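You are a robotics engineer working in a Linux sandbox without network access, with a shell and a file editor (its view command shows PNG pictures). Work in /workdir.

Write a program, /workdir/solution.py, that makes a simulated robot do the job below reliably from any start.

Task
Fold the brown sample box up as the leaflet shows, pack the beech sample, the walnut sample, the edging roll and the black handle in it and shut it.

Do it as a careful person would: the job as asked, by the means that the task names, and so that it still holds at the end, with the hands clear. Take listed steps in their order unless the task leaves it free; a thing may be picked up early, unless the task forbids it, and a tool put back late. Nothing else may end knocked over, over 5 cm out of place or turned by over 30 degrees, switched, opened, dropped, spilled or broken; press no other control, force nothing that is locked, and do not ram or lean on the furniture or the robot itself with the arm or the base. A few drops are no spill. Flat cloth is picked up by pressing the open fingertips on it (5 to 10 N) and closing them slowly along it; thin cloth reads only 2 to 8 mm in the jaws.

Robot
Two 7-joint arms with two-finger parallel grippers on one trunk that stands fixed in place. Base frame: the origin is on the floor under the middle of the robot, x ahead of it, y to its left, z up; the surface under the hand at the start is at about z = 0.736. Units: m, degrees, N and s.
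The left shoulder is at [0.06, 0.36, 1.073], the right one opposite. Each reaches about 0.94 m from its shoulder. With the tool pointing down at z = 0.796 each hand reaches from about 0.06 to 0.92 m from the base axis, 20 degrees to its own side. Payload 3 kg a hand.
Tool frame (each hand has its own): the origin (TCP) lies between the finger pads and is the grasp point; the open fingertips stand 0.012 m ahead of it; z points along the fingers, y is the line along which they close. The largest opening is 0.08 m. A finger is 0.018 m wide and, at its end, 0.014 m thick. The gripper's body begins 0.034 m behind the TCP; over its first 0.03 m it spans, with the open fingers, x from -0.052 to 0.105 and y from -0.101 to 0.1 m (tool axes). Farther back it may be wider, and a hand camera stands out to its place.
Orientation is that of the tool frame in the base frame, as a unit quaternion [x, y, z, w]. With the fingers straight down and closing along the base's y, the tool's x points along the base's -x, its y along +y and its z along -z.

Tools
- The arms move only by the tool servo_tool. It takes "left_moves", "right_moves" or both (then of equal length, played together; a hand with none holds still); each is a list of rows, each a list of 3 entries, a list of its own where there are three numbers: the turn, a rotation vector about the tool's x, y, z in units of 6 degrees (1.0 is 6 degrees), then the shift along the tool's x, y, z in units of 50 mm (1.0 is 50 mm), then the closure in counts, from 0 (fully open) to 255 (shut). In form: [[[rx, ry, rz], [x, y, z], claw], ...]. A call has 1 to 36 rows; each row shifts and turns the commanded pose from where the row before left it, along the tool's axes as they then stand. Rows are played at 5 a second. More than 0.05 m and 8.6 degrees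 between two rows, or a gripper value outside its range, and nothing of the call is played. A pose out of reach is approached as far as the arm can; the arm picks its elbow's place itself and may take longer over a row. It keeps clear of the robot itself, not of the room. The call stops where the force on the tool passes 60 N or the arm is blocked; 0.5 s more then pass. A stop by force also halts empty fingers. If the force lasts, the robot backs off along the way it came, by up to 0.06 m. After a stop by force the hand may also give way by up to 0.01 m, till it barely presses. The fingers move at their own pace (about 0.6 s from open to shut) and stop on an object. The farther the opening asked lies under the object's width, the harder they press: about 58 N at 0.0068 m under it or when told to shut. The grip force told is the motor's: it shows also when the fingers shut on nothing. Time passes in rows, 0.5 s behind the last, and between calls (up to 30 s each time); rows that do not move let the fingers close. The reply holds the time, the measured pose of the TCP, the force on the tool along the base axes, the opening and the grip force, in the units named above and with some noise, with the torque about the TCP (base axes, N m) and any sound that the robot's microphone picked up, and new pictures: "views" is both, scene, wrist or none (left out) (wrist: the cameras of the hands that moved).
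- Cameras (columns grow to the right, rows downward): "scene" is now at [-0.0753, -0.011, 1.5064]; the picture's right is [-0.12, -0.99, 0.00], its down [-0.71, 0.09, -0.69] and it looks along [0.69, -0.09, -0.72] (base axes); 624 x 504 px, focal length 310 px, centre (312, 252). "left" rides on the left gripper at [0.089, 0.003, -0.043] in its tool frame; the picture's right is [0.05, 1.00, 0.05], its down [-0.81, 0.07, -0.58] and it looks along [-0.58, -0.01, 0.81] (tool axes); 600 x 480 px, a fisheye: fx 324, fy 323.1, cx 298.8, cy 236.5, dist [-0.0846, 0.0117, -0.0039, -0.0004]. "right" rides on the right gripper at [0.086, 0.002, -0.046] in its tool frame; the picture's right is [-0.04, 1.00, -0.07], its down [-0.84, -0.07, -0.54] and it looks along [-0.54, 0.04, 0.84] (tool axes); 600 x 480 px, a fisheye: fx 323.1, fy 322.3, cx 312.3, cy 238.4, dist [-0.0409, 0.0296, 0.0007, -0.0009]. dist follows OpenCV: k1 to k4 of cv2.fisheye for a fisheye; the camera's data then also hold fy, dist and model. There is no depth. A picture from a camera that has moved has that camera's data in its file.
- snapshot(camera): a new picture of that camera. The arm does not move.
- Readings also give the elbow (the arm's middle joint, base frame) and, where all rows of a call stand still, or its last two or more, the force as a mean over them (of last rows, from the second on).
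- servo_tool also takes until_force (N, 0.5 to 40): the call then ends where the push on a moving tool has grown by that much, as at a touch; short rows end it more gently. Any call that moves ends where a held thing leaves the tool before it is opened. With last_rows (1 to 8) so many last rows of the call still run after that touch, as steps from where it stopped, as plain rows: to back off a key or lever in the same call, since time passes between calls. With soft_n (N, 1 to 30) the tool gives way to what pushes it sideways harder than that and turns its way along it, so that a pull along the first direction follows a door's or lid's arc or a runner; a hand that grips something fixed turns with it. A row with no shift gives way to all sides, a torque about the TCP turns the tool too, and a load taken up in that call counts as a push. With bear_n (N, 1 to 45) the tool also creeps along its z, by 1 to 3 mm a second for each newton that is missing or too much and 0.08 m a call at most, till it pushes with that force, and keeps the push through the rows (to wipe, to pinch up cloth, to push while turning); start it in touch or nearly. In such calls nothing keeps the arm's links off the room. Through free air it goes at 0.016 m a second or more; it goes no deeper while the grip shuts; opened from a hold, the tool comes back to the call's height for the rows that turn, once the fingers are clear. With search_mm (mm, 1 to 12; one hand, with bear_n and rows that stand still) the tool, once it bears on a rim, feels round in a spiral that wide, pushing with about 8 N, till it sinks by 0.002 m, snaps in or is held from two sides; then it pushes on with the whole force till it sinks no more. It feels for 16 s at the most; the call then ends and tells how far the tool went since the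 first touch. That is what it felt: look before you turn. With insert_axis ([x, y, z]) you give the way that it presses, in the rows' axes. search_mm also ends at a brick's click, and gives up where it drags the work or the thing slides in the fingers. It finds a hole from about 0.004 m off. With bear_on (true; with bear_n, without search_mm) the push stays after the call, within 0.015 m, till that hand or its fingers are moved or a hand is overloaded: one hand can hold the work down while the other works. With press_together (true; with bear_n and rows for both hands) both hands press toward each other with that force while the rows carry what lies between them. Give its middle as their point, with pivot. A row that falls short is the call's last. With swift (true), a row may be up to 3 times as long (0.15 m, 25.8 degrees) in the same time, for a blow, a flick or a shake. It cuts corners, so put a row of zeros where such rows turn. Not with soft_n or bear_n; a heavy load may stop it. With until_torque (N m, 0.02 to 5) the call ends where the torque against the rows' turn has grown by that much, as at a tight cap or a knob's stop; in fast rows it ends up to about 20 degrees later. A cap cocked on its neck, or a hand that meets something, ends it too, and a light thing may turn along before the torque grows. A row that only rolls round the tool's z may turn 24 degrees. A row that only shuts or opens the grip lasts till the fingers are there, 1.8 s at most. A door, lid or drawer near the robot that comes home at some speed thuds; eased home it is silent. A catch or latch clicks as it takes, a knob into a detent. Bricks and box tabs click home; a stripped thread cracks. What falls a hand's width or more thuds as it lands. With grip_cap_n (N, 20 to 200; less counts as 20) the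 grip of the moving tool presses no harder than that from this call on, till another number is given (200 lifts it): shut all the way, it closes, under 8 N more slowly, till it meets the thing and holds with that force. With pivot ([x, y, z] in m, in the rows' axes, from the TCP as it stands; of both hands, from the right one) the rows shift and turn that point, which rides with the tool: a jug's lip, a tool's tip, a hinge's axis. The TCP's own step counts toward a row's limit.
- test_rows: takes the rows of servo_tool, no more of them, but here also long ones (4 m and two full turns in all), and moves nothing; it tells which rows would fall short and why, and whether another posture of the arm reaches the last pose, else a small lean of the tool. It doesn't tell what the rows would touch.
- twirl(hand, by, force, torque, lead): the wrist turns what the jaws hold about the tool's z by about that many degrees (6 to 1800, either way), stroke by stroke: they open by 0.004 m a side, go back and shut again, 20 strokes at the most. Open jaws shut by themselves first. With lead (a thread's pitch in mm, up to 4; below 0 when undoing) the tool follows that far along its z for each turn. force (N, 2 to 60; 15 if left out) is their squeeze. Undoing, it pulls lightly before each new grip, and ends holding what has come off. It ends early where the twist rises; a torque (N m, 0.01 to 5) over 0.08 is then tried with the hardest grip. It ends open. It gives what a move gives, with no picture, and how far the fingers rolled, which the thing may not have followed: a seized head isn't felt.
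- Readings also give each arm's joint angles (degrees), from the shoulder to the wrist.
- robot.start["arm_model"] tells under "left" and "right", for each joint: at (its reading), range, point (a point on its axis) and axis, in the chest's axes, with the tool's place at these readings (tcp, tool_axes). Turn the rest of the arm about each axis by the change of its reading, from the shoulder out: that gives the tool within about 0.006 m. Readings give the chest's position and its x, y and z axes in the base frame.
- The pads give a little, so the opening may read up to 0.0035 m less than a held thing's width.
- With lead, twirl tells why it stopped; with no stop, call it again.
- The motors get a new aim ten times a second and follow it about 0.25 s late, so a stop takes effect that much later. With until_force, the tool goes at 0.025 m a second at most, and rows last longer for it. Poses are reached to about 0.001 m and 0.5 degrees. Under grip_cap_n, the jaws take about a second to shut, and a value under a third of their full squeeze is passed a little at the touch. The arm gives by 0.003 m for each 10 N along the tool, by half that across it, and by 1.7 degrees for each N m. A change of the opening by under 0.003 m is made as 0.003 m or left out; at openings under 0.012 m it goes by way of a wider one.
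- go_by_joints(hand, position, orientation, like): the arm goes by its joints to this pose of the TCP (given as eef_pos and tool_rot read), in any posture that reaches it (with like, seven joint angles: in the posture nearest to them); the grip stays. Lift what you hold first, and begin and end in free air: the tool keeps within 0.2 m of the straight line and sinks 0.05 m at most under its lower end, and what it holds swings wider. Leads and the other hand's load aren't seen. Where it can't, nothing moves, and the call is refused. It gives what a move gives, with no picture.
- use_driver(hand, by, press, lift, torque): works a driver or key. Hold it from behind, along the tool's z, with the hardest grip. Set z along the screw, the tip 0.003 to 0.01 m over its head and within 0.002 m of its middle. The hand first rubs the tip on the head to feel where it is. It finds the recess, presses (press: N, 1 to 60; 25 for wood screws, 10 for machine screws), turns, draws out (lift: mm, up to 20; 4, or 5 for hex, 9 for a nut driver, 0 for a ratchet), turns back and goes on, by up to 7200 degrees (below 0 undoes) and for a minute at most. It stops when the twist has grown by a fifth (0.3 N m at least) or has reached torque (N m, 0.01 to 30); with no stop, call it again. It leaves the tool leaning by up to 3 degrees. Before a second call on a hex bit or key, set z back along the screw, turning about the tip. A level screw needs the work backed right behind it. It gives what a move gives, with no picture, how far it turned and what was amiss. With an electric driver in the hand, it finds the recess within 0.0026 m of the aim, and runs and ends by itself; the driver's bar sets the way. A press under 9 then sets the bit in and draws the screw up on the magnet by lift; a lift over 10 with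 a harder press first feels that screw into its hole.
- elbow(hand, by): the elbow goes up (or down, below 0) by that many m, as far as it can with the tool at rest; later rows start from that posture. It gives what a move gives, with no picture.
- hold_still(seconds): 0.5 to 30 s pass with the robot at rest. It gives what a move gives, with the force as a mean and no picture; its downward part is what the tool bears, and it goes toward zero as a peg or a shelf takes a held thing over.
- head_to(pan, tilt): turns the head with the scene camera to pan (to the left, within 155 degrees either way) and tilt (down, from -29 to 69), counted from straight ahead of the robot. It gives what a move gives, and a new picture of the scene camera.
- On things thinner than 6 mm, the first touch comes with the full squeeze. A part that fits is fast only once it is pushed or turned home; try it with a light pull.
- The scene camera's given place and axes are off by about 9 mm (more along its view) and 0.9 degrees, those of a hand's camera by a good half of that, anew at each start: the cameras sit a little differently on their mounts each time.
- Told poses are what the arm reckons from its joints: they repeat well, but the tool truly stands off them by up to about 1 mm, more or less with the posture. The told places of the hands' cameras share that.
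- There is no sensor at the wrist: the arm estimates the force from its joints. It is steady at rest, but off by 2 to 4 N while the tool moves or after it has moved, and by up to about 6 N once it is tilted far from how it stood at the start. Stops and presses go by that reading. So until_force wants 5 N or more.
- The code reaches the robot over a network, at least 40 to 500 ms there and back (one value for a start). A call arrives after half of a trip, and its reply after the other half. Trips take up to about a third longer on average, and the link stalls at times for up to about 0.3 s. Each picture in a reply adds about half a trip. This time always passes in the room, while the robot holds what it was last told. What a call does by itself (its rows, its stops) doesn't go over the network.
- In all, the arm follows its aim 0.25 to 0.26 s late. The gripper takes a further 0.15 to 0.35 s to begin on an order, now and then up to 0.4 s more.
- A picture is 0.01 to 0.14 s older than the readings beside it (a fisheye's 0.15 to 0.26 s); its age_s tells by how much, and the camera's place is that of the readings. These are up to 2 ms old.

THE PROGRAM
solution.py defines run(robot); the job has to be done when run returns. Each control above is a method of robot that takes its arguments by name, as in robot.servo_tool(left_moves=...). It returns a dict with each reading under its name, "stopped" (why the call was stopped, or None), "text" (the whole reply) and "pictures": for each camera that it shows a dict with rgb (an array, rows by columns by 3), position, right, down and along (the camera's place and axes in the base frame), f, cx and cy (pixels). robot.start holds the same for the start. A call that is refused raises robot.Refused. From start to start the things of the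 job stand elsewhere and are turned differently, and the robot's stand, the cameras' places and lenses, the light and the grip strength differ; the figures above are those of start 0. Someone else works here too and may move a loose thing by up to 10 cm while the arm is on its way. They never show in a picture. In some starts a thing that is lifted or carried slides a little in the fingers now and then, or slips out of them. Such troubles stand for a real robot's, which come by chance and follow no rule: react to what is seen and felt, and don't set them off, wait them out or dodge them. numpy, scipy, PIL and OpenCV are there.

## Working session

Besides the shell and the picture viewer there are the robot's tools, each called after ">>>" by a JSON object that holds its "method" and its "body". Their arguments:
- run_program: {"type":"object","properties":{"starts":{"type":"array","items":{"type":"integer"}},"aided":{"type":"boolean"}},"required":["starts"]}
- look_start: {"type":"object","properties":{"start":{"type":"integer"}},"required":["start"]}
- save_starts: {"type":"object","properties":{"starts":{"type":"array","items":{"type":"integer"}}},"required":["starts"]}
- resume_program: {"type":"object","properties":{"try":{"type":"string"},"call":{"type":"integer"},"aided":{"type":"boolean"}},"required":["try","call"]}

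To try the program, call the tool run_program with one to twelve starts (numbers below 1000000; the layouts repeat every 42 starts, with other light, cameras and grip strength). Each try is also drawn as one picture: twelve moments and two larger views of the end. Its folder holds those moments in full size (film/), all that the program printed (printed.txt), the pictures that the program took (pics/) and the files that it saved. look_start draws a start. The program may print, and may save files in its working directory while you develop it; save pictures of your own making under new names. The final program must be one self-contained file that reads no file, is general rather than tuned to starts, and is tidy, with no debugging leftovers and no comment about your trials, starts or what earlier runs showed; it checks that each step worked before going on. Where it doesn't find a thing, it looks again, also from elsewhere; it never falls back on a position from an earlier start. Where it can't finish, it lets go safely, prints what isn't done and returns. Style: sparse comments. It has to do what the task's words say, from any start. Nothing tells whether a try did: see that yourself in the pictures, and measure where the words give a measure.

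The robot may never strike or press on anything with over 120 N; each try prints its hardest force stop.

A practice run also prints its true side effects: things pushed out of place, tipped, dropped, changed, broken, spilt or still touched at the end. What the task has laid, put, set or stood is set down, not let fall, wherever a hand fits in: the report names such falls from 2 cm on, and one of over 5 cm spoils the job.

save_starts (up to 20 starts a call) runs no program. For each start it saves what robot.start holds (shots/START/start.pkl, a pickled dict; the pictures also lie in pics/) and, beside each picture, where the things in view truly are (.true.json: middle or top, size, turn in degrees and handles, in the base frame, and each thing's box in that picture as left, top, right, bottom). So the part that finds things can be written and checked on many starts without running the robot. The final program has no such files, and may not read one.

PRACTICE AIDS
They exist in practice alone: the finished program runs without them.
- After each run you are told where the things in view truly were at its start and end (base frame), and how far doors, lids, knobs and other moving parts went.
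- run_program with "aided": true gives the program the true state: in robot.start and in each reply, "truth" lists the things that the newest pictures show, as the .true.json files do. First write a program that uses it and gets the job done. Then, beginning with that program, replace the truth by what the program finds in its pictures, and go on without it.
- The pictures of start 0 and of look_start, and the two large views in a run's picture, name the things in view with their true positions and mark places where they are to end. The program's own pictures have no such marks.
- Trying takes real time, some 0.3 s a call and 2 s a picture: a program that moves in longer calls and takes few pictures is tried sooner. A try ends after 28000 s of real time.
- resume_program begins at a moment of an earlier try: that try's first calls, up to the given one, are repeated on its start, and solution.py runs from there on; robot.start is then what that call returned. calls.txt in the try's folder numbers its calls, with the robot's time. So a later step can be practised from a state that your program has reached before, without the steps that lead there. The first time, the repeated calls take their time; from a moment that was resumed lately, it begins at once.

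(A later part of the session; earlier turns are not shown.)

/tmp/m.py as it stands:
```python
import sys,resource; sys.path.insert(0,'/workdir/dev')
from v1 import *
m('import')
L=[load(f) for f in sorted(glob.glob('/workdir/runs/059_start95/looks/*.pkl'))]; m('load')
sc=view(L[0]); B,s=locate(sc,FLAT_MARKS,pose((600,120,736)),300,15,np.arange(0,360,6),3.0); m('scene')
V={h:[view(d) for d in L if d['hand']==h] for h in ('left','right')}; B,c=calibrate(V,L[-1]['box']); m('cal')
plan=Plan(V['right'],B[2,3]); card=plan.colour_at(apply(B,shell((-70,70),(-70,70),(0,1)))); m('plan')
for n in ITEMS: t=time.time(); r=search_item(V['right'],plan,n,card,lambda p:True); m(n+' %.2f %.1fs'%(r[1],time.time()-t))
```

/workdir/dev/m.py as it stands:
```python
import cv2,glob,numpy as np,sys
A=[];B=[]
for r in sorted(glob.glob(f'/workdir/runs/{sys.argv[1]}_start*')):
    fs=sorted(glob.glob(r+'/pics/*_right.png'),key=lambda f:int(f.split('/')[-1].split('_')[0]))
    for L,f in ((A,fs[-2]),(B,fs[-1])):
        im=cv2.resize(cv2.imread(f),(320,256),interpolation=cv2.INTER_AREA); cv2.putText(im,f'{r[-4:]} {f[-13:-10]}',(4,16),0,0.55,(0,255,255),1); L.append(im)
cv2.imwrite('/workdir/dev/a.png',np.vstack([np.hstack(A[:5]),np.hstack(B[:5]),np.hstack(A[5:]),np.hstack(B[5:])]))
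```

View /workdir/dev/a.png

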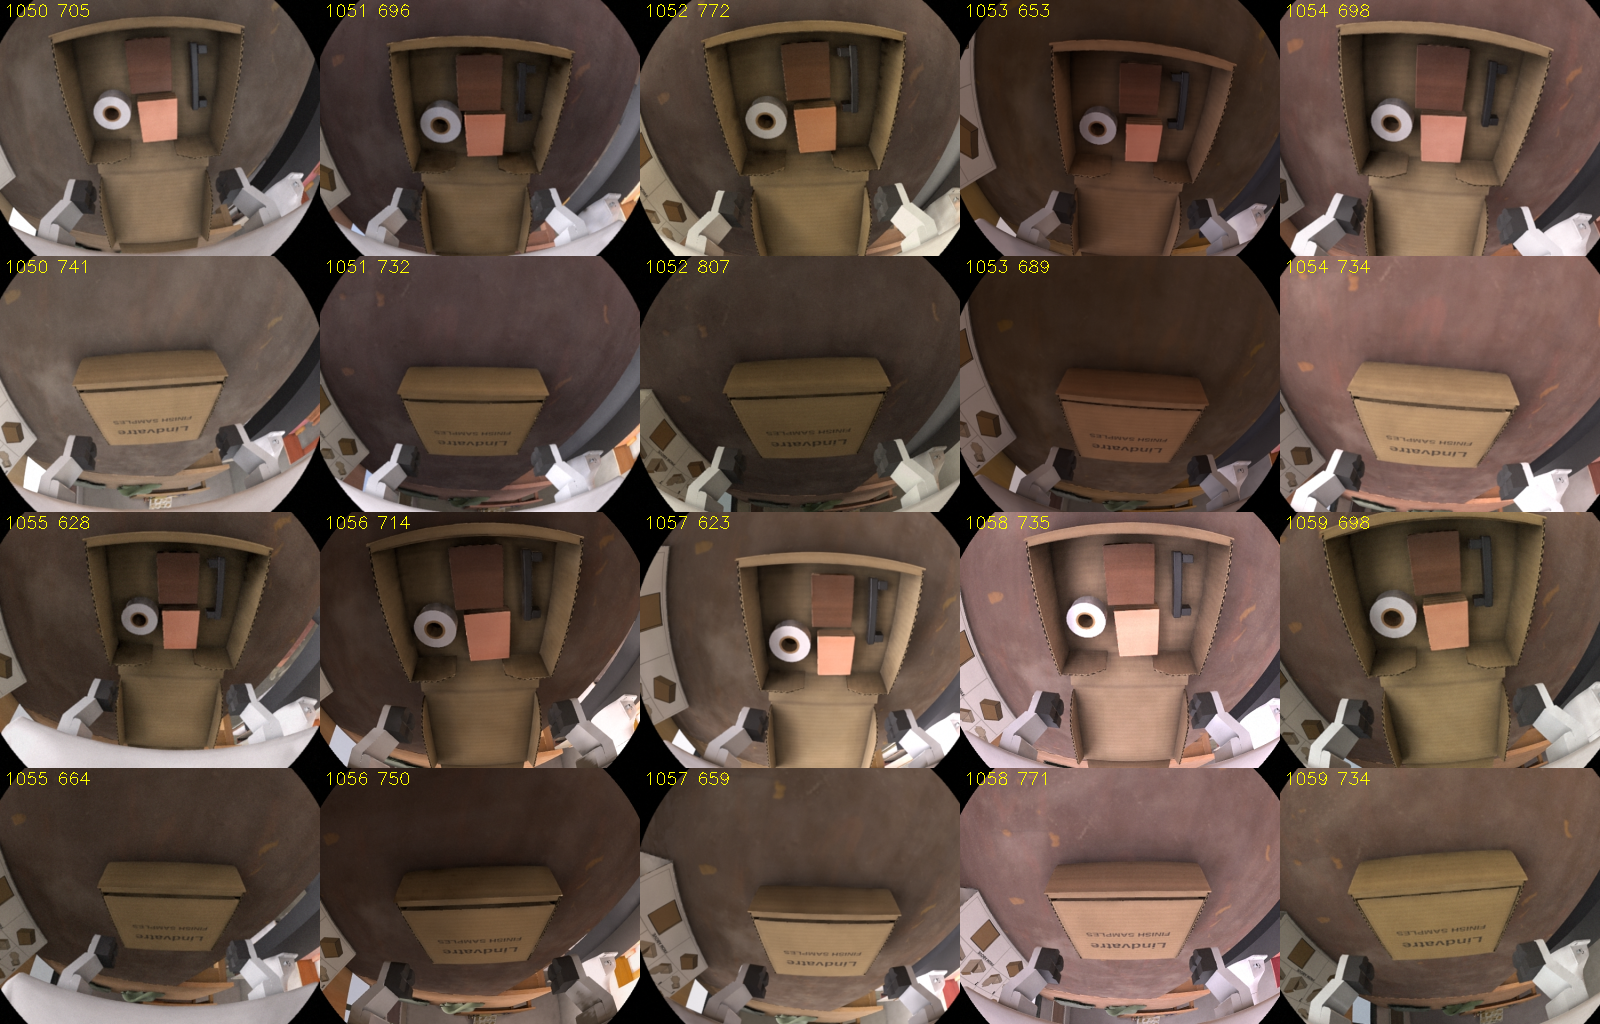

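>>> {"method": "run_program", "body": {"starts": [1060,1061,1062,1063,1064,1065,1066,1067,1068,1069]}}

```text
start 1060: the program ran to its end; ended at 1422 s after 633 calls; force stops 0; side effects: none; picture: runs/117_start1060/film.png
truly, at the start (base frame, m): brown sample box middle [0.609, 0.009, 0.744], turned -3.0 degrees; beech sample middle [0.834, -0.131, 0.751], turned 177.0 degrees; brown sample box inside top [0.609, 0.011, 0.746], turned -3.0 degrees; walnut sample middle [0.712, -0.248, 0.751], turned 11.0 degrees; edging roll middle [0.826, -0.275, 0.752], turned -170.0 degrees; black handle middle [0.582, -0.337, 0.749], turned 31.0 degrees; brown sample box left side middle [0.498, 0.015, 0.744], turned to 0.0 degrees (shut 90.0, open 0.0); brown sample box left back ear middle [0.504, 0.121, 0.744], turned to 0.0 degrees (shut 90.0, open 0.0); brown sample box left front ear middle [0.493, -0.092, 0.744], turned to -0.0 degrees (shut 90.0, open 0.0); aerial coupler middle [0.579, -0.578, 0.761], turned -85.0 degrees; large grommet cover middle [0.649, -0.584, 0.76], turned -85.0 degrees; brown sample box inner wall middle [0.601, -0.152, 0.744], turned to 0.0 degrees (shut 90.0, open 0.0); brown sample box left lid wing middle [0.52, 0.225, 0.744], turned to 0.0 degrees (shut 90.0, open 0.0); brown sample box back wall middle [0.615, 0.116, 0.744], turned to -0.0 degrees (shut 90.0, open 0.0); brown sample box wall top middle [0.602, -0.124, 0.744], turned to -0.0 degrees (shut 90.0, open 0.0); large grommet middle [0.734, -0.576, 0.757], turned -85.0 degrees
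truly, at the end (base frame, m): brown sample box middle [0.546, 0.065, 0.744], turned 10.0 degrees; aerial coupler middle [0.579, -0.578, 0.761], turned -85.0 degrees; large grommet cover middle [0.649, -0.584, 0.76], turned -85.0 degrees; large grommet middle [0.734, -0.576, 0.757], turned -85.0 degrees
truly, parts that move: brown sample box left side turns from 90 (shut) to 0 (open) degrees: 0 at the start, 0 to 155.1 on the way, 90.1 at the end; brown sample box left back ear turns from 90 (shut) to 0 (open) degrees: 0 at the start, -60 to 152.9 on the way, 89.4 at the end; brown sample box left front ear turns from 90 (shut) to 0 (open) degrees: -0 at the start, -60 to 149.2 on the way, 89.6 at the end; brown sample box inner wall turns from 90 (shut) to 0 (open) degrees: 0 at the start, 0 to 108.6 on the way, 88.9 at the end; brown sample box left lid wing turns from 90 (shut) to 0 (open) degrees: 0 at the start, 0 to 156.8 on the way, 92.6 at the end; brown sample box back wall turns from 90 (shut) to 0 (open) degrees: -0 at the start, -1.3 to 90.5 on the way, 87.4 at the end; brown sample box wall top turns from 90 (shut) to 0 (open) degrees: -0 at the start, -0 to 97.4 on the way, 90.3 at the end; brown sample box lid flap turns from 90 (shut) to 0 (open) degrees: 0 at the start, 0 to 104.5 on the way, 87.3 at the end
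The box is folded, packed and shut.

start 1061: the program ran to its end; ended at 1222 s after 671 calls; force stops 0; side effects: none; picture: runs/117_start1061/film.png
truly, at the start (base frame, m): brown sample box middle [0.554, 0.13, 0.743], turned 43.0 degrees; beech sample middle [0.719, -0.056, 0.751], turned 120.0 degrees; brown sample box inside top [0.553, 0.131, 0.745], turned 43.0 degrees; walnut sample middle [0.72, -0.28, 0.751], turned 1.0 degrees; edging roll middle [0.508, -0.219, 0.751], turned -124.0 degrees; black handle middle [0.536, -0.102, 0.748], turned 155.0 degrees; aerial coupler middle [0.594, -0.509, 0.761], turned -86.0 degrees; large grommet cover middle [0.665, -0.515, 0.76], turned -86.0 degrees; brown sample box back wall middle [0.482, 0.207, 0.743], turned to -0.0 degrees (shut 90.0, open 0.0); brown sample box right side middle [0.635, 0.205, 0.743], turned to 0.0 degrees (shut 90.0, open 0.0); brown sample box right back ear middle [0.563, 0.283, 0.743], turned to 0.0 degrees (shut 90.0, open 0.0); large grommet middle [0.75, -0.508, 0.757], turned -86.0 degrees; brown sample box front wall middle [0.627, 0.052, 0.743], turned to -0.0 degrees (shut 90.0, open 0.0); brown sample box left side middle [0.473, 0.054, 0.743], turned to 0.0 degrees (shut 90.0, open 0.0); brown sample box left back ear middle [0.401, 0.131, 0.743], turned to 0.0 degrees (shut 90.0, open 0.0); brown sample box right front ear middle [0.709, 0.127, 0.743], turned to -0.0 degrees (shut 90.0, open 0.0)
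truly, at the end (base frame, m): brown sample box middle [0.545, 0.061, 0.743], turned 10.0 degrees; brown sample box inside top [0.545, 0.062, 0.745], turned 10.0 degrees; aerial coupler middle [0.594, -0.509, 0.761], turned -86.0 degrees; large grommet cover middle [0.665, -0.515, 0.76], turned -86.0 degrees; large grommet middle [0.75, -0.508, 0.757], turned -86.0 degrees
truly, parts that move: brown sample box back wall turns from 90 (shut) to 0 (open) degrees: -0 at the start, -1.4 to 90.5 on the way, 87.4 at the end; brown sample box right side turns from 90 (shut) to 0 (open) degrees: 0 at the start, 0 to 152.4 on the way, 91.5 at the end; brown sample box right back ear turns from 90 (shut) to 0 (open) degrees: 0 at the start, -50.8 to 153.5 on the way, 89.5 at the end; brown sample box front wall turns from 90 (shut) to 0 (open) degrees: -0 at the start, -0 to 90.9 on the way, 89.4 at the end; brown sample box left side turns from 90 (shut) to 0 (open) degrees: 0 at the start, 0 to 156.2 on the way, 90.2 at the end; brown sample box left back ear turns from 90 (shut) to 0 (open) degrees: 0 at the start, -63.7 to 152.7 on the way, 89.4 at the end; brown sample box right front ear turns from 90 (shut) to 0 (open) degrees: -0 at the start, -50.8 to 148.6 on the way, 89.6 at the end; brown sample box right lid wing turns from 90 (shut) to 0 (open) degrees: 0 at the start, 0 to 156 on the way, 92.4 at the end
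The box is folded, packed and shut.

start 1062: the program ran to its end; ended at 1233 s after 658 calls; force stops 0; side effects: none; picture: runs/117_start1062/film.png
truly, at the start (base frame, m): brown sample box middle [0.607, 0.144, 0.739], turned 42.0 degrees; beech sample middle [0.77, -0.007, 0.747], turned 13.0 degrees; brown sample box inside top [0.606, 0.145, 0.74], turned 42.0 degrees; walnut sample middle [0.608, -0.181, 0.747], turned -31.0 degrees; edging roll middle [0.564, -0.061, 0.747], turned 0.0 degrees; black handle middle [0.77, -0.16, 0.743], turned -38.0 degrees; brown sample box left back ear middle [0.454, 0.147, 0.739], turned to 0.0 degrees (shut 90.0, open 0.0); brown sample box left front ear middle [0.597, -0.01, 0.739], turned to -0.0 degrees (shut 90.0, open 0.0); brown sample box back wall middle [0.535, 0.223, 0.739], turned to -0.0 degrees (shut 90.0, open 0.0); brown sample box left lid wing middle [0.39, 0.231, 0.739], turned to 0.0 degrees (shut 90.0, open 0.0); brown sample box lid middle [0.467, 0.297, 0.739], turned to 0.0 degrees (shut 90.0, open 0.0); brown sample box left side middle [0.525, 0.069, 0.739], turned to 0.0 degrees (shut 90.0, open 0.0); brown sample box right back ear middle [0.617, 0.297, 0.739], turned to 0.0 degrees (shut 90.0, open 0.0); brown sample box inner wall middle [0.716, 0.025, 0.739], turned to 0.0 degrees (shut 90.0, open 0.0); brown sample box right lid wing middle [0.539, 0.368, 0.739], turned to 0.0 degrees (shut 90.0, open 0.0); brown sample box wall top middle [0.697, 0.045, 0.739], turned to -0.0 degrees (shut 90.0, open 0.0)
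truly, at the end (base frame, m): brown sample box middle [0.544, 0.061, 0.739], turned 10.0 degrees; aerial coupler middle [0.55, -0.494, 0.756], turned -91.0 degrees; large grommet cover middle [0.62, -0.507, 0.755], turned -91.0 degrees; large grommet middle [0.705, -0.508, 0.752], turned -91.0 degrees
truly, parts that move: brown sample box left back ear turns from 90 (shut) to 0 (open) degrees: 0 at the start, -59.2 to 151.5 on the way, 89.5 at the end; brown sample box left front ear turns from 90 (shut) to 0 (open) degrees: -0 at the start, -59.2 to 147.1 on the way, 89.6 at the end; brown sample box back wall turns from 90 (shut) to 0 (open) degrees: -0 at the start, -1.3 to 90.5 on the way, 87.4 at the end; brown sample box left lid wing turns from 90 (shut) to 0 (open) degrees: 0 at the start, 0 to 156 on the way, 92.2 at the end; brown sample box lid turns from 90 (shut) to 0 (open) degrees: 0 at the start, -3.2 to 92 on the way, 92 at the end; brown sample box left side turns from 90 (shut) to 0 (open) degrees: 0 at the start, 0 to 154.8 on the way, 91.3 at the end; brown sample box right back ear turns from 90 (shut) to 0 (open) degrees: 0 at the start, -46.4 to 152.2 on the way, 89.5 at the end; brown sample box inner wall turns from 90 (shut) to 0 (open) degrees: 0 at the start, 0 to 110.6 on the way, 88.9 at the end
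The box is folded, packed and shut.

start 1063: the program ran to its end; ended at 1277 s after 690 calls; force stops 0; side effects: none; picture: runs/117_start1063/film.png
truly, at the start (base frame, m): brown sample box middle [0.668, 0.215, 0.741], turned 109.0 degrees; beech sample middle [0.732, -0.202, 0.748], turned 134.0 degrees; brown sample box inside top [0.666, 0.215, 0.742], turned 109.0 degrees; walnut sample middle [0.73, -0.027, 0.748], turned -4.0 degrees; edging roll middle [0.586, -0.207, 0.748], turned 83.0 degrees; black handle middle [0.559, -0.042, 0.745], turned 88.0 degrees; brown sample box right side middle [0.633, 0.321, 0.741], turned to 0.0 degrees (shut 90.0, open 0.0); brown sample box right back ear middle [0.532, 0.287, 0.741], turned to 0.0 degrees (shut 90.0, open 0.0); brown sample box back wall middle [0.567, 0.181, 0.741], turned to -0.0 degrees (shut 90.0, open 0.0); brown sample box right front ear middle [0.734, 0.355, 0.741], turned to -0.0 degrees (shut 90.0, open 0.0); brown sample box front wall middle [0.769, 0.249, 0.741], turned to -0.0 degrees (shut 90.0, open 0.0); large grommet cover middle [0.641, -0.464, 0.757], turned -88.0 degrees; aerial coupler middle [0.57, -0.454, 0.758], turned -88.0 degrees; brown sample box wall top middle [0.795, 0.258, 0.741], turned to -0.0 degrees (shut 90.0, open 0.0); large grommet middle [0.725, -0.461, 0.754], turned -88.0 degrees; brown sample box left side middle [0.703, 0.11, 0.741], turned to 0.0 degrees (shut 90.0, open 0.0)
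truly, at the end (base frame, m): brown sample box inside top [0.548, 0.065, 0.742], turned 10.0 degrees; aerial coupler middle [0.57, -0.454, 0.758], turned -88.0 degrees; large grommet cover middle [0.641, -0.464, 0.757], turned -88.0 degrees; large grommet middle [0.725, -0.461, 0.754], turned -88.0 degrees
truly, parts that move: brown sample box right side turns from 90 (shut) to 0 (open) degrees: 0 at the start, 0 to 151.6 on the way, 91.5 at the end; brown sample box right back ear turns from 90 (shut) to 0 (open) degrees: 0 at the start, -47.9 to 151.9 on the way, 89.5 at the end; brown sample box back wall turns from 90 (shut) to 0 (open) degrees: -0 at the start, -1.3 to 90.5 on the way, 87.4 at the end; brown sample box right front ear turns from 90 (shut) to 0 (open) degrees: -0 at the start, -48 to 149 on the way, 89.6 at the end; brown sample box front wall turns from 90 (shut) to 0 (open) degrees: -0 at the start, -0 to 91 on the way, 89.4 at the end; brown sample box wall top turns from 90 (shut) to 0 (open) degrees: -0 at the start, -0 to 97.6 on the way, 90.1 at the end; brown sample box left side turns from 90 (shut) to 0 (open) degrees: 0 at the start, 0 to 152.6 on the way, 90.1 at the end; brown sample box right lid wing turns from 90 (shut) to 0 (open) degrees: 0 at the start, 0 to 156.2 on the way, 92.5 at the end
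The box is folded, packed and shut.

start 1064: the program ran to its end; ended at 1297 s after 680 calls; force stops 0; side effects: none; picture: runs/117_start1064/film.png
truly, at the start (base frame, m): brown sample box middle [0.605, 0.275, 0.741], turned -17.0 degrees; beech sample middle [0.696, -0.026, 0.748], turned 70.0 degrees; brown sample box inside top [0.606, 0.277, 0.742], turned -17.0 degrees; walnut sample middle [0.761, -0.179, 0.748], turned -12.0 degrees; edging roll middle [0.525, -0.026, 0.749], turned -10.0 degrees; black handle middle [0.844, 0.087, 0.745], turned -67.0 degrees; brown sample box left back ear middle [0.53, 0.409, 0.741], turned to 0.0 degrees (shut 90.0, open 0.0); brown sample box left side middle [0.499, 0.308, 0.741], turned to 0.0 degrees (shut 90.0, open 0.0); brown sample box back wall middle [0.636, 0.377, 0.741], turned to -0.0 degrees (shut 90.0, open 0.0); brown sample box left lid wing middle [0.57, 0.506, 0.741], turned to 0.0 degrees (shut 90.0, open 0.0); brown sample box left front ear middle [0.468, 0.205, 0.741], turned to -0.0 degrees (shut 90.0, open 0.0); brown sample box lid middle [0.666, 0.473, 0.741], turned to 0.0 degrees (shut 90.0, open 0.0); brown sample box front wall middle [0.574, 0.173, 0.741], turned to -0.0 degrees (shut 90.0, open 0.0); brown sample box wall top middle [0.566, 0.147, 0.741], turned to -0.0 degrees (shut 90.0, open 0.0); brown sample box right back ear middle [0.742, 0.344, 0.741], turned to 0.0 degrees (shut 90.0, open 0.0); brown sample box right side middle [0.712, 0.243, 0.741], turned to 0.0 degrees (shut 90.0, open 0.0)
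truly, at the end (base frame, m): brown sample box inside top [0.547, 0.064, 0.742], turned 10.0 degrees; aerial coupler middle [0.571, -0.398, 0.758], turned -84.0 degrees; large grommet cover middle [0.642, -0.403, 0.757], turned -84.0 degrees; large grommet middle [0.726, -0.394, 0.754], turned -84.0 degrees
truly, parts that move: brown sample box left back ear turns from 90 (shut) to 0 (open) degrees: 0 at the start, -51.4 to 152.1 on the way, 89.5 at the end; brown sample box left side turns from 90 (shut) to 0 (open) degrees: 0 at the start, 0 to 152.6 on the way, 90.4 at the end; brown sample box back wall turns from 90 (shut) to 0 (open) degrees: -0 at the start, -1.3 to 90.5 on the way, 87.4 at the end; brown sample box left lid wing turns from 90 (shut) to 0 (open) degrees: 0 at the start, 0 to 155.3 on the way, 91.8 at the end; brown sample box left front ear turns from 90 (shut) to 0 (open) degrees: -0 at the start, -51.5 to 149.5 on the way, 89.6 at the end; brown sample box lid turns from 90 (shut) to 0 (open) degrees: 0 at the start, -2.6 to 92.3 on the way, 92.3 at the end; brown sample box front wall turns from 90 (shut) to 0 (open) degrees: -0 at the start, -0 to 91 on the way, 89.4 at the end; brown sample box wall top turns from 90 (shut) to 0 (open) degrees: -0 at the start, -0 to 98.1 on the way, 90.6 at the end
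The box is folded, packed and shut.

start 1065: the program ran to its end; ended at 1221 s after 635 calls; force stops 0; side effects: none; picture: runs/117_start1065/film.png
truly, at the start (base frame, m): brown sample box middle [0.557, 0.191, 0.742], turned -29.0 degrees; beech sample middle [0.654, -0.187, 0.749], turned -7.0 degrees; brown sample box inside top [0.558, 0.192, 0.743], turned -29.0 degrees; walnut sample middle [0.643, -0.276, 0.749], turned 162.0 degrees; edging roll middle [0.685, -0.089, 0.749], turned -175.0 degrees; black handle middle [0.718, -0.298, 0.746], turned -28.0 degrees; brown sample box left side middle [0.46, 0.245, 0.742], turned to 0.0 degrees (shut 90.0, open 0.0); brown sample box back wall middle [0.609, 0.284, 0.742], turned to -0.0 degrees (shut 90.0, open 0.0); brown sample box front wall middle [0.506, 0.098, 0.742], turned to -0.0 degrees (shut 90.0, open 0.0); brown sample box left back ear middle [0.512, 0.337, 0.742], turned to 0.0 degrees (shut 90.0, open 0.0); brown sample box right side middle [0.655, 0.137, 0.742], turned to 0.0 degrees (shut 90.0, open 0.0); brown sample box left front ear middle [0.408, 0.151, 0.742], turned to -0.0 degrees (shut 90.0, open 0.0); brown sample box wall top middle [0.492, 0.074, 0.742], turned to -0.0 degrees (shut 90.0, open 0.0); brown sample box right back ear middle [0.706, 0.23, 0.742], turned to 0.0 degrees (shut 90.0, open 0.0); brown sample box inner wall middle [0.479, 0.05, 0.742], turned to 0.0 degrees (shut 90.0, open 0.0); brown sample box right front ear middle [0.602, 0.043, 0.742], turned to -0.0 degrees (shut 90.0, open 0.0)
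truly, at the end (base frame, m): aerial coupler middle [0.454, -0.513, 0.759], turned -96.0 degrees; large grommet cover middle [0.523, -0.532, 0.758], turned -96.0 degrees; large grommet middle [0.607, -0.541, 0.755], turned -96.0 degrees
truly, parts that move: brown sample box left side turns from 90 (shut) to 0 (open) degrees: 0 at the start, 0 to 154 on the way, 90.3 at the end; brown sample box back wall turns from 90 (shut) to 0 (open) degrees: -0 at the start, -1.4 to 90.5 on the way, 87.4 at the end; brown sample box front wall turns from 90 (shut) to 0 (open) degrees: -0 at the start, -0 to 90.8 on the way, 89.4 at the end; brown sample box left back ear turns from 90 (shut) to 0 (open) degrees: 0 at the start, -56 to 153.1 on the way, 89.4 at the end; brown sample box right side turns from 90 (shut) to 0 (open) degrees: 0 at the start, 0 to 152.5 on the way, 91.4 at the end; brown sample box left front ear turns from 90 (shut) to 0 (open) degrees: -0 at the start, -56 to 148.9 on the way, 89.6 at the end; brown sample box wall top turns from 90 (shut) to 0 (open) degrees: -0 at the start, -0 to 97.2 on the way, 90.1 at the end; brown sample box right back ear turns from 90 (shut) to 0 (open) degrees: 0 at the start, -51.3 to 152.9 on the way, 89.5 at the end
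The box is folded, packed and shut.

start 1066: the program ran to its end; ended at 1172 s after 628 calls; force stops 0; side effects: none; picture: runs/117_start1066/film.png
truly, at the start (base frame, m): brown sample box middle [0.492, 0.124, 0.749], turned 27.0 degrees; beech sample middle [0.697, 0.025, 0.756], turned 32.0 degrees; brown sample box inside top [0.491, 0.125, 0.75], turned 27.0 degrees; walnut sample middle [0.664, -0.277, 0.756], turned -54.0 degrees; edging roll middle [0.606, -0.137, 0.757], turned -47.0 degrees; black handle middle [0.756, -0.198, 0.753], turned 3.0 degrees; brown sample box right side middle [0.591, 0.174, 0.749], turned to 0.0 degrees (shut 90.0, open 0.0); brown sample box back wall middle [0.443, 0.218, 0.749], turned to -0.0 degrees (shut 90.0, open 0.0); brown sample box right back ear middle [0.542, 0.268, 0.749], turned to 0.0 degrees (shut 90.0, open 0.0); brown sample box front wall middle [0.54, 0.029, 0.749], turned to -0.0 degrees (shut 90.0, open 0.0); brown sample box left side middle [0.393, 0.073, 0.749], turned to 0.0 degrees (shut 90.0, open 0.0); brown sample box right front ear middle [0.64, 0.079, 0.749], turned to -0.0 degrees (shut 90.0, open 0.0); brown sample box wall top middle [0.553, 0.004, 0.749], turned to -0.0 degrees (shut 90.0, open 0.0); brown sample box left back ear middle [0.345, 0.167, 0.749], turned to 0.0 degrees (shut 90.0, open 0.0); brown sample box inner wall middle [0.566, -0.02, 0.749], turned to 0.0 degrees (shut 90.0, open 0.0); brown sample box lid middle [0.397, 0.308, 0.749], turned to 0.0 degrees (shut 90.0, open 0.0)
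truly, at the end (base frame, m): brown sample box middle [0.543, 0.066, 0.749], turned 9.0 degrees; aerial coupler middle [0.573, -0.556, 0.766], turned -84.0 degrees; large grommet cover middle [0.644, -0.56, 0.765], turned -84.0 degrees; large grommet middle [0.728, -0.551, 0.762], turned -84.0 degrees
truly, parts that move: brown sample box right side turns from 90 (shut) to 0 (open) degrees: 0 at the start, 0 to 153.5 on the way, 91.5 at the end; brown sample box back wall turns from 90 (shut) to 0 (open) degrees: -0 at the start, -0.3 to 90.5 on the way, 87.5 at the end; brown sample box right back ear turns from 90 (shut) to 0 (open) degrees: 0 at the start, -54.7 to 155.4 on the way, 89.5 at the end; brown sample box front wall turns from 90 (shut) to 0 (open) degrees: -0 at the start, -0 to 90.8 on the way, 89.4 at the end; brown sample box left side turns from 90 (shut) to 0 (open) degrees: 0 at the start, 0 to 153.8 on the way, 90.6 at the end; brown sample box right front ear turns from 90 (shut) to 0 (open) degrees: -0 at the start, -54.7 to 147.6 on the way, 89.6 at the end; brown sample box wall top turns from 90 (shut) to 0 (open) degrees: -0 at the start, -0 to 97.5 on the way, 90.7 at the end; brown sample box left back ear turns from 90 (shut) to 0 (open) degrees: 0 at the start, -55.7 to 153.6 on the way, 89.5 at the end
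The box is folded, packed and shut.

start 1067: the program ran to its end; ended at 1260 s after 709 calls; force stops 0; side effects: none; picture: runs/117_start1067/film.png
truly, at the start (base frame, m): brown sample box middle [0.679, 0.169, 0.735], turned -12.0 degrees; beech sample middle [0.839, 0.01, 0.743], turned 121.0 degrees; brown sample box inside top [0.68, 0.17, 0.737], turned -12.0 degrees; walnut sample middle [0.799, -0.207, 0.743], turned 139.0 degrees; edging roll middle [0.731, -0.054, 0.744], turned 22.0 degrees; black handle middle [0.525, -0.099, 0.739], turned -45.0 degrees; brown sample box left back ear middle [0.593, 0.296, 0.735], turned to 0.0 degrees (shut 90.0, open 0.0); brown sample box back wall middle [0.702, 0.273, 0.735], turned to -0.0 degrees (shut 90.0, open 0.0); brown sample box left lid wing middle [0.625, 0.396, 0.735], turned to 0.0 degrees (shut 90.0, open 0.0); brown sample box left side middle [0.571, 0.192, 0.735], turned to 0.0 degrees (shut 90.0, open 0.0); brown sample box lid middle [0.723, 0.371, 0.735], turned to 0.0 degrees (shut 90.0, open 0.0); brown sample box inner wall middle [0.645, 0.011, 0.735], turned to 0.0 degrees (shut 90.0, open 0.0); brown sample box right back ear middle [0.81, 0.248, 0.735], turned to 0.0 degrees (shut 90.0, open 0.0); brown sample box lid flap middle [0.744, 0.465, 0.735], turned to 0.0 degrees (shut 90.0, open 0.0); brown sample box left front ear middle [0.548, 0.087, 0.735], turned to -0.0 degrees (shut 90.0, open 0.0); brown sample box wall top middle [0.651, 0.038, 0.735], turned to -0.0 degrees (shut 90.0, open 0.0)
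truly, at the end (base frame, m): brown sample box inside top [0.545, 0.066, 0.737], turned 10.0 degrees; aerial coupler middle [0.638, -0.47, 0.752], turned -84.0 degrees; large grommet cover middle [0.709, -0.474, 0.751], turned -84.0 degrees; large grommet middle [0.793, -0.465, 0.748], turned -84.0 degrees
truly, parts that move: brown sample box left back ear turns from 90 (shut) to 0 (open) degrees: 0 at the start, -62.8 to 156 on the way, 89.5 at the end; brown sample box back wall turns from 90 (shut) to 0 (open) degrees: -0 at the start, -1.3 to 90.6 on the way, 87.4 at the end; brown sample box left lid wing turns from 90 (shut) to 0 (open) degrees: 0 at the start, 0 to 155.1 on the way, 91.4 at the end; brown sample box left side turns from 90 (shut) to 0 (open) degrees: 0 at the start, 0 to 156 on the way, 91.3 at the end; brown sample box lid turns from 90 (shut) to 0 (open) degrees: 0 at the start, -2.1 to 92.7 on the way, 92.7 at the end; brown sample box inner wall turns from 90 (shut) to 0 (open) degrees: 0 at the start, 0 to 110 on the way, 89.1 at the end; brown sample box right back ear turns from 90 (shut) to 0 (open) degrees: 0 at the start, -56.5 to 155.7 on the way, 89.5 at the end; brown sample box lid flap turns from 90 (shut) to 0 (open) degrees: 0 at the start, -0.8 to 105.5 on the way, 86.9 at the end
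The box is folded, packed and shut.

start 1068: the program ran to its end; ended at 1299 s after 705 calls; force stops 0; side effects: none; picture: runs/117_start1068/film.png
truly, at the start (base frame, m): brown sample box middle [0.539, 0.189, 0.748], turned 13.0 degrees; beech sample middle [0.819, -0.05, 0.755], turned 68.0 degrees; brown sample box inside top [0.538, 0.191, 0.749], turned 13.0 degrees; walnut sample middle [0.728, 0.04, 0.755], turned -133.0 degrees; edging roll middle [0.538, -0.088, 0.757], turned -100.0 degrees; black handle middle [0.679, -0.188, 0.752], turned -79.0 degrees; brown sample box right side middle [0.647, 0.214, 0.748], turned to 0.0 degrees (shut 90.0, open 0.0); brown sample box back wall middle [0.514, 0.293, 0.748], turned to -0.0 degrees (shut 90.0, open 0.0); brown sample box front wall middle [0.563, 0.086, 0.748], turned to -0.0 degrees (shut 90.0, open 0.0); brown sample box left side middle [0.43, 0.164, 0.748], turned to 0.0 degrees (shut 90.0, open 0.0); brown sample box right back ear middle [0.623, 0.317, 0.748], turned to 0.0 degrees (shut 90.0, open 0.0); brown sample box wall top middle [0.569, 0.058, 0.748], turned to -0.0 degrees (shut 90.0, open 0.0); brown sample box right front ear middle [0.671, 0.11, 0.748], turned to -0.0 degrees (shut 90.0, open 0.0); brown sample box left back ear middle [0.407, 0.267, 0.748], turned to 0.0 degrees (shut 90.0, open 0.0); brown sample box inner wall middle [0.575, 0.032, 0.748], turned to 0.0 degrees (shut 90.0, open 0.0); brown sample box left front ear middle [0.455, 0.059, 0.748], turned to -0.0 degrees (shut 90.0, open 0.0)
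truly, at the end (base frame, m): brown sample box inside top [0.548, 0.067, 0.749], turned 9.0 degrees; aerial coupler middle [0.566, -0.481, 0.765], turned -84.0 degrees; large grommet cover middle [0.637, -0.486, 0.764], turned -84.0 degrees; large grommet middle [0.722, -0.476, 0.761], turned -84.0 degrees
truly, parts that move: brown sample box right side turns from 90 (shut) to 0 (open) degrees: 0 at the start, 0 to 154.6 on the way, 91.5 at the end; brown sample box back wall turns from 90 (shut) to 0 (open) degrees: -0 at the start, -1.3 to 90.6 on the way, 87.4 at the end; brown sample box front wall turns from 90 (shut) to 0 (open) degrees: -0 at the start, -0 to 90.9 on the way, 89.4 at the end; brown sample box left side turns from 90 (shut) to 0 (open) degrees: 0 at the start, 0 to 153.8 on the way, 91.3 at the end; brown sample box right back ear turns from 90 (shut) to 0 (open) degrees: 0 at the start, -58.5 to 155.7 on the way, 89.5 at the end; brown sample box wall top turns from 90 (shut) to 0 (open) degrees: -0 at the start, -0 to 97.4 on the way, 90.5 at the end; brown sample box right front ear turns from 90 (shut) to 0 (open) degrees: -0 at the start, -58.6 to 151.9 on the way, 89.6 at the end; brown sample box left back ear turns from 90 (shut) to 0 (open) degrees: 0 at the start, -55.7 to 155.5 on the way, 89.5 at the end
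The box is folded, packed and shut.

start 1069: the program ran to its end; ended at 1105 s after 631 calls; force stops 0; side effects: none; picture: runs/117_start1069/film.png
truly, at the start (base frame, m): brown sample box middle [0.599, 0.091, 0.749], turned 109.0 degrees; beech sample middle [0.752, -0.269, 0.757], turned 11.0 degrees; brown sample box inside top [0.597, 0.09, 0.75], turned 109.0 degrees; walnut sample middle [0.795, -0.032, 0.757], turned 20.0 degrees; edging roll middle [0.572, -0.17, 0.756], turned -101.0 degrees; black handle middle [0.736, -0.164, 0.753], turned 45.0 degrees; brown sample box right side middle [0.563, 0.196, 0.749], turned to 0.0 degrees (shut 90.0, open 0.0); brown sample box right front ear middle [0.665, 0.23, 0.749], turned to -0.0 degrees (shut 90.0, open 0.0); brown sample box left back ear middle [0.534, -0.048, 0.749], turned to 0.0 degrees (shut 90.0, open 0.0); brown sample box left lid wing middle [0.431, -0.072, 0.749], turned to 0.0 degrees (shut 90.0, open 0.0); brown sample box front wall middle [0.699, 0.125, 0.749], turned to -0.0 degrees (shut 90.0, open 0.0); brown sample box wall top middle [0.726, 0.134, 0.749], turned to -0.0 degrees (shut 90.0, open 0.0); brown sample box right back ear middle [0.463, 0.162, 0.749], turned to 0.0 degrees (shut 90.0, open 0.0); brown sample box inner wall middle [0.752, 0.142, 0.749], turned to 0.0 degrees (shut 90.0, open 0.0); brown sample box back wall middle [0.498, 0.057, 0.749], turned to -0.0 degrees (shut 90.0, open 0.0); brown sample box left side middle [0.634, -0.014, 0.749], turned to 0.0 degrees (shut 90.0, open 0.0)
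truly, at the end (base frame, m): brown sample box middle [0.547, 0.066, 0.749], turned 10.0 degrees; aerial coupler middle [0.545, -0.524, 0.766], turned -93.0 degrees; large grommet cover middle [0.615, -0.539, 0.765], turned -93.0 degrees; large grommet middle [0.7, -0.544, 0.762], turned -93.0 degrees
truly, parts that move: brown sample box right side turns from 90 (shut) to 0 (open) degrees: 0 at the start, 0 to 151.7 on the way, 91.5 at the end; brown sample box right front ear turns from 90 (shut) to 0 (open) degrees: -0 at the start, -48.5 to 146.6 on the way, 89.6 at the end; brown sample box left back ear turns from 90 (shut) to 0 (open) degrees: 0 at the start, -64.1 to 153.4 on the way, 89.5 at the end; brown sample box left lid wing turns from 90 (shut) to 0 (open) degrees: 0 at the start, 0 to 155.2 on the way, 91.5 at the end; brown sample box front wall turns from 90 (shut) to 0 (open) degrees: -0 at the start, -0 to 91 on the way, 89.4 at the end; brown sample box wall top turns from 90 (shut) to 0 (open) degrees: -0 at the start, -0 to 97.9 on the way, 90.3 at the end; brown sample box right back ear turns from 90 (shut) to 0 (open) degrees: 0 at the start, -48.5 to 153.6 on the way, 89.5 at the end; brown sample box inner wall turns from 90 (shut) to 0 (open) degrees: 0 at the start, 0 to 108.5 on the way, 88.9 at the end
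The box is folded, packed and shut.
```

```bash
cd /workdir && python3 dev/m.py 117
```

```text
(no output)
```

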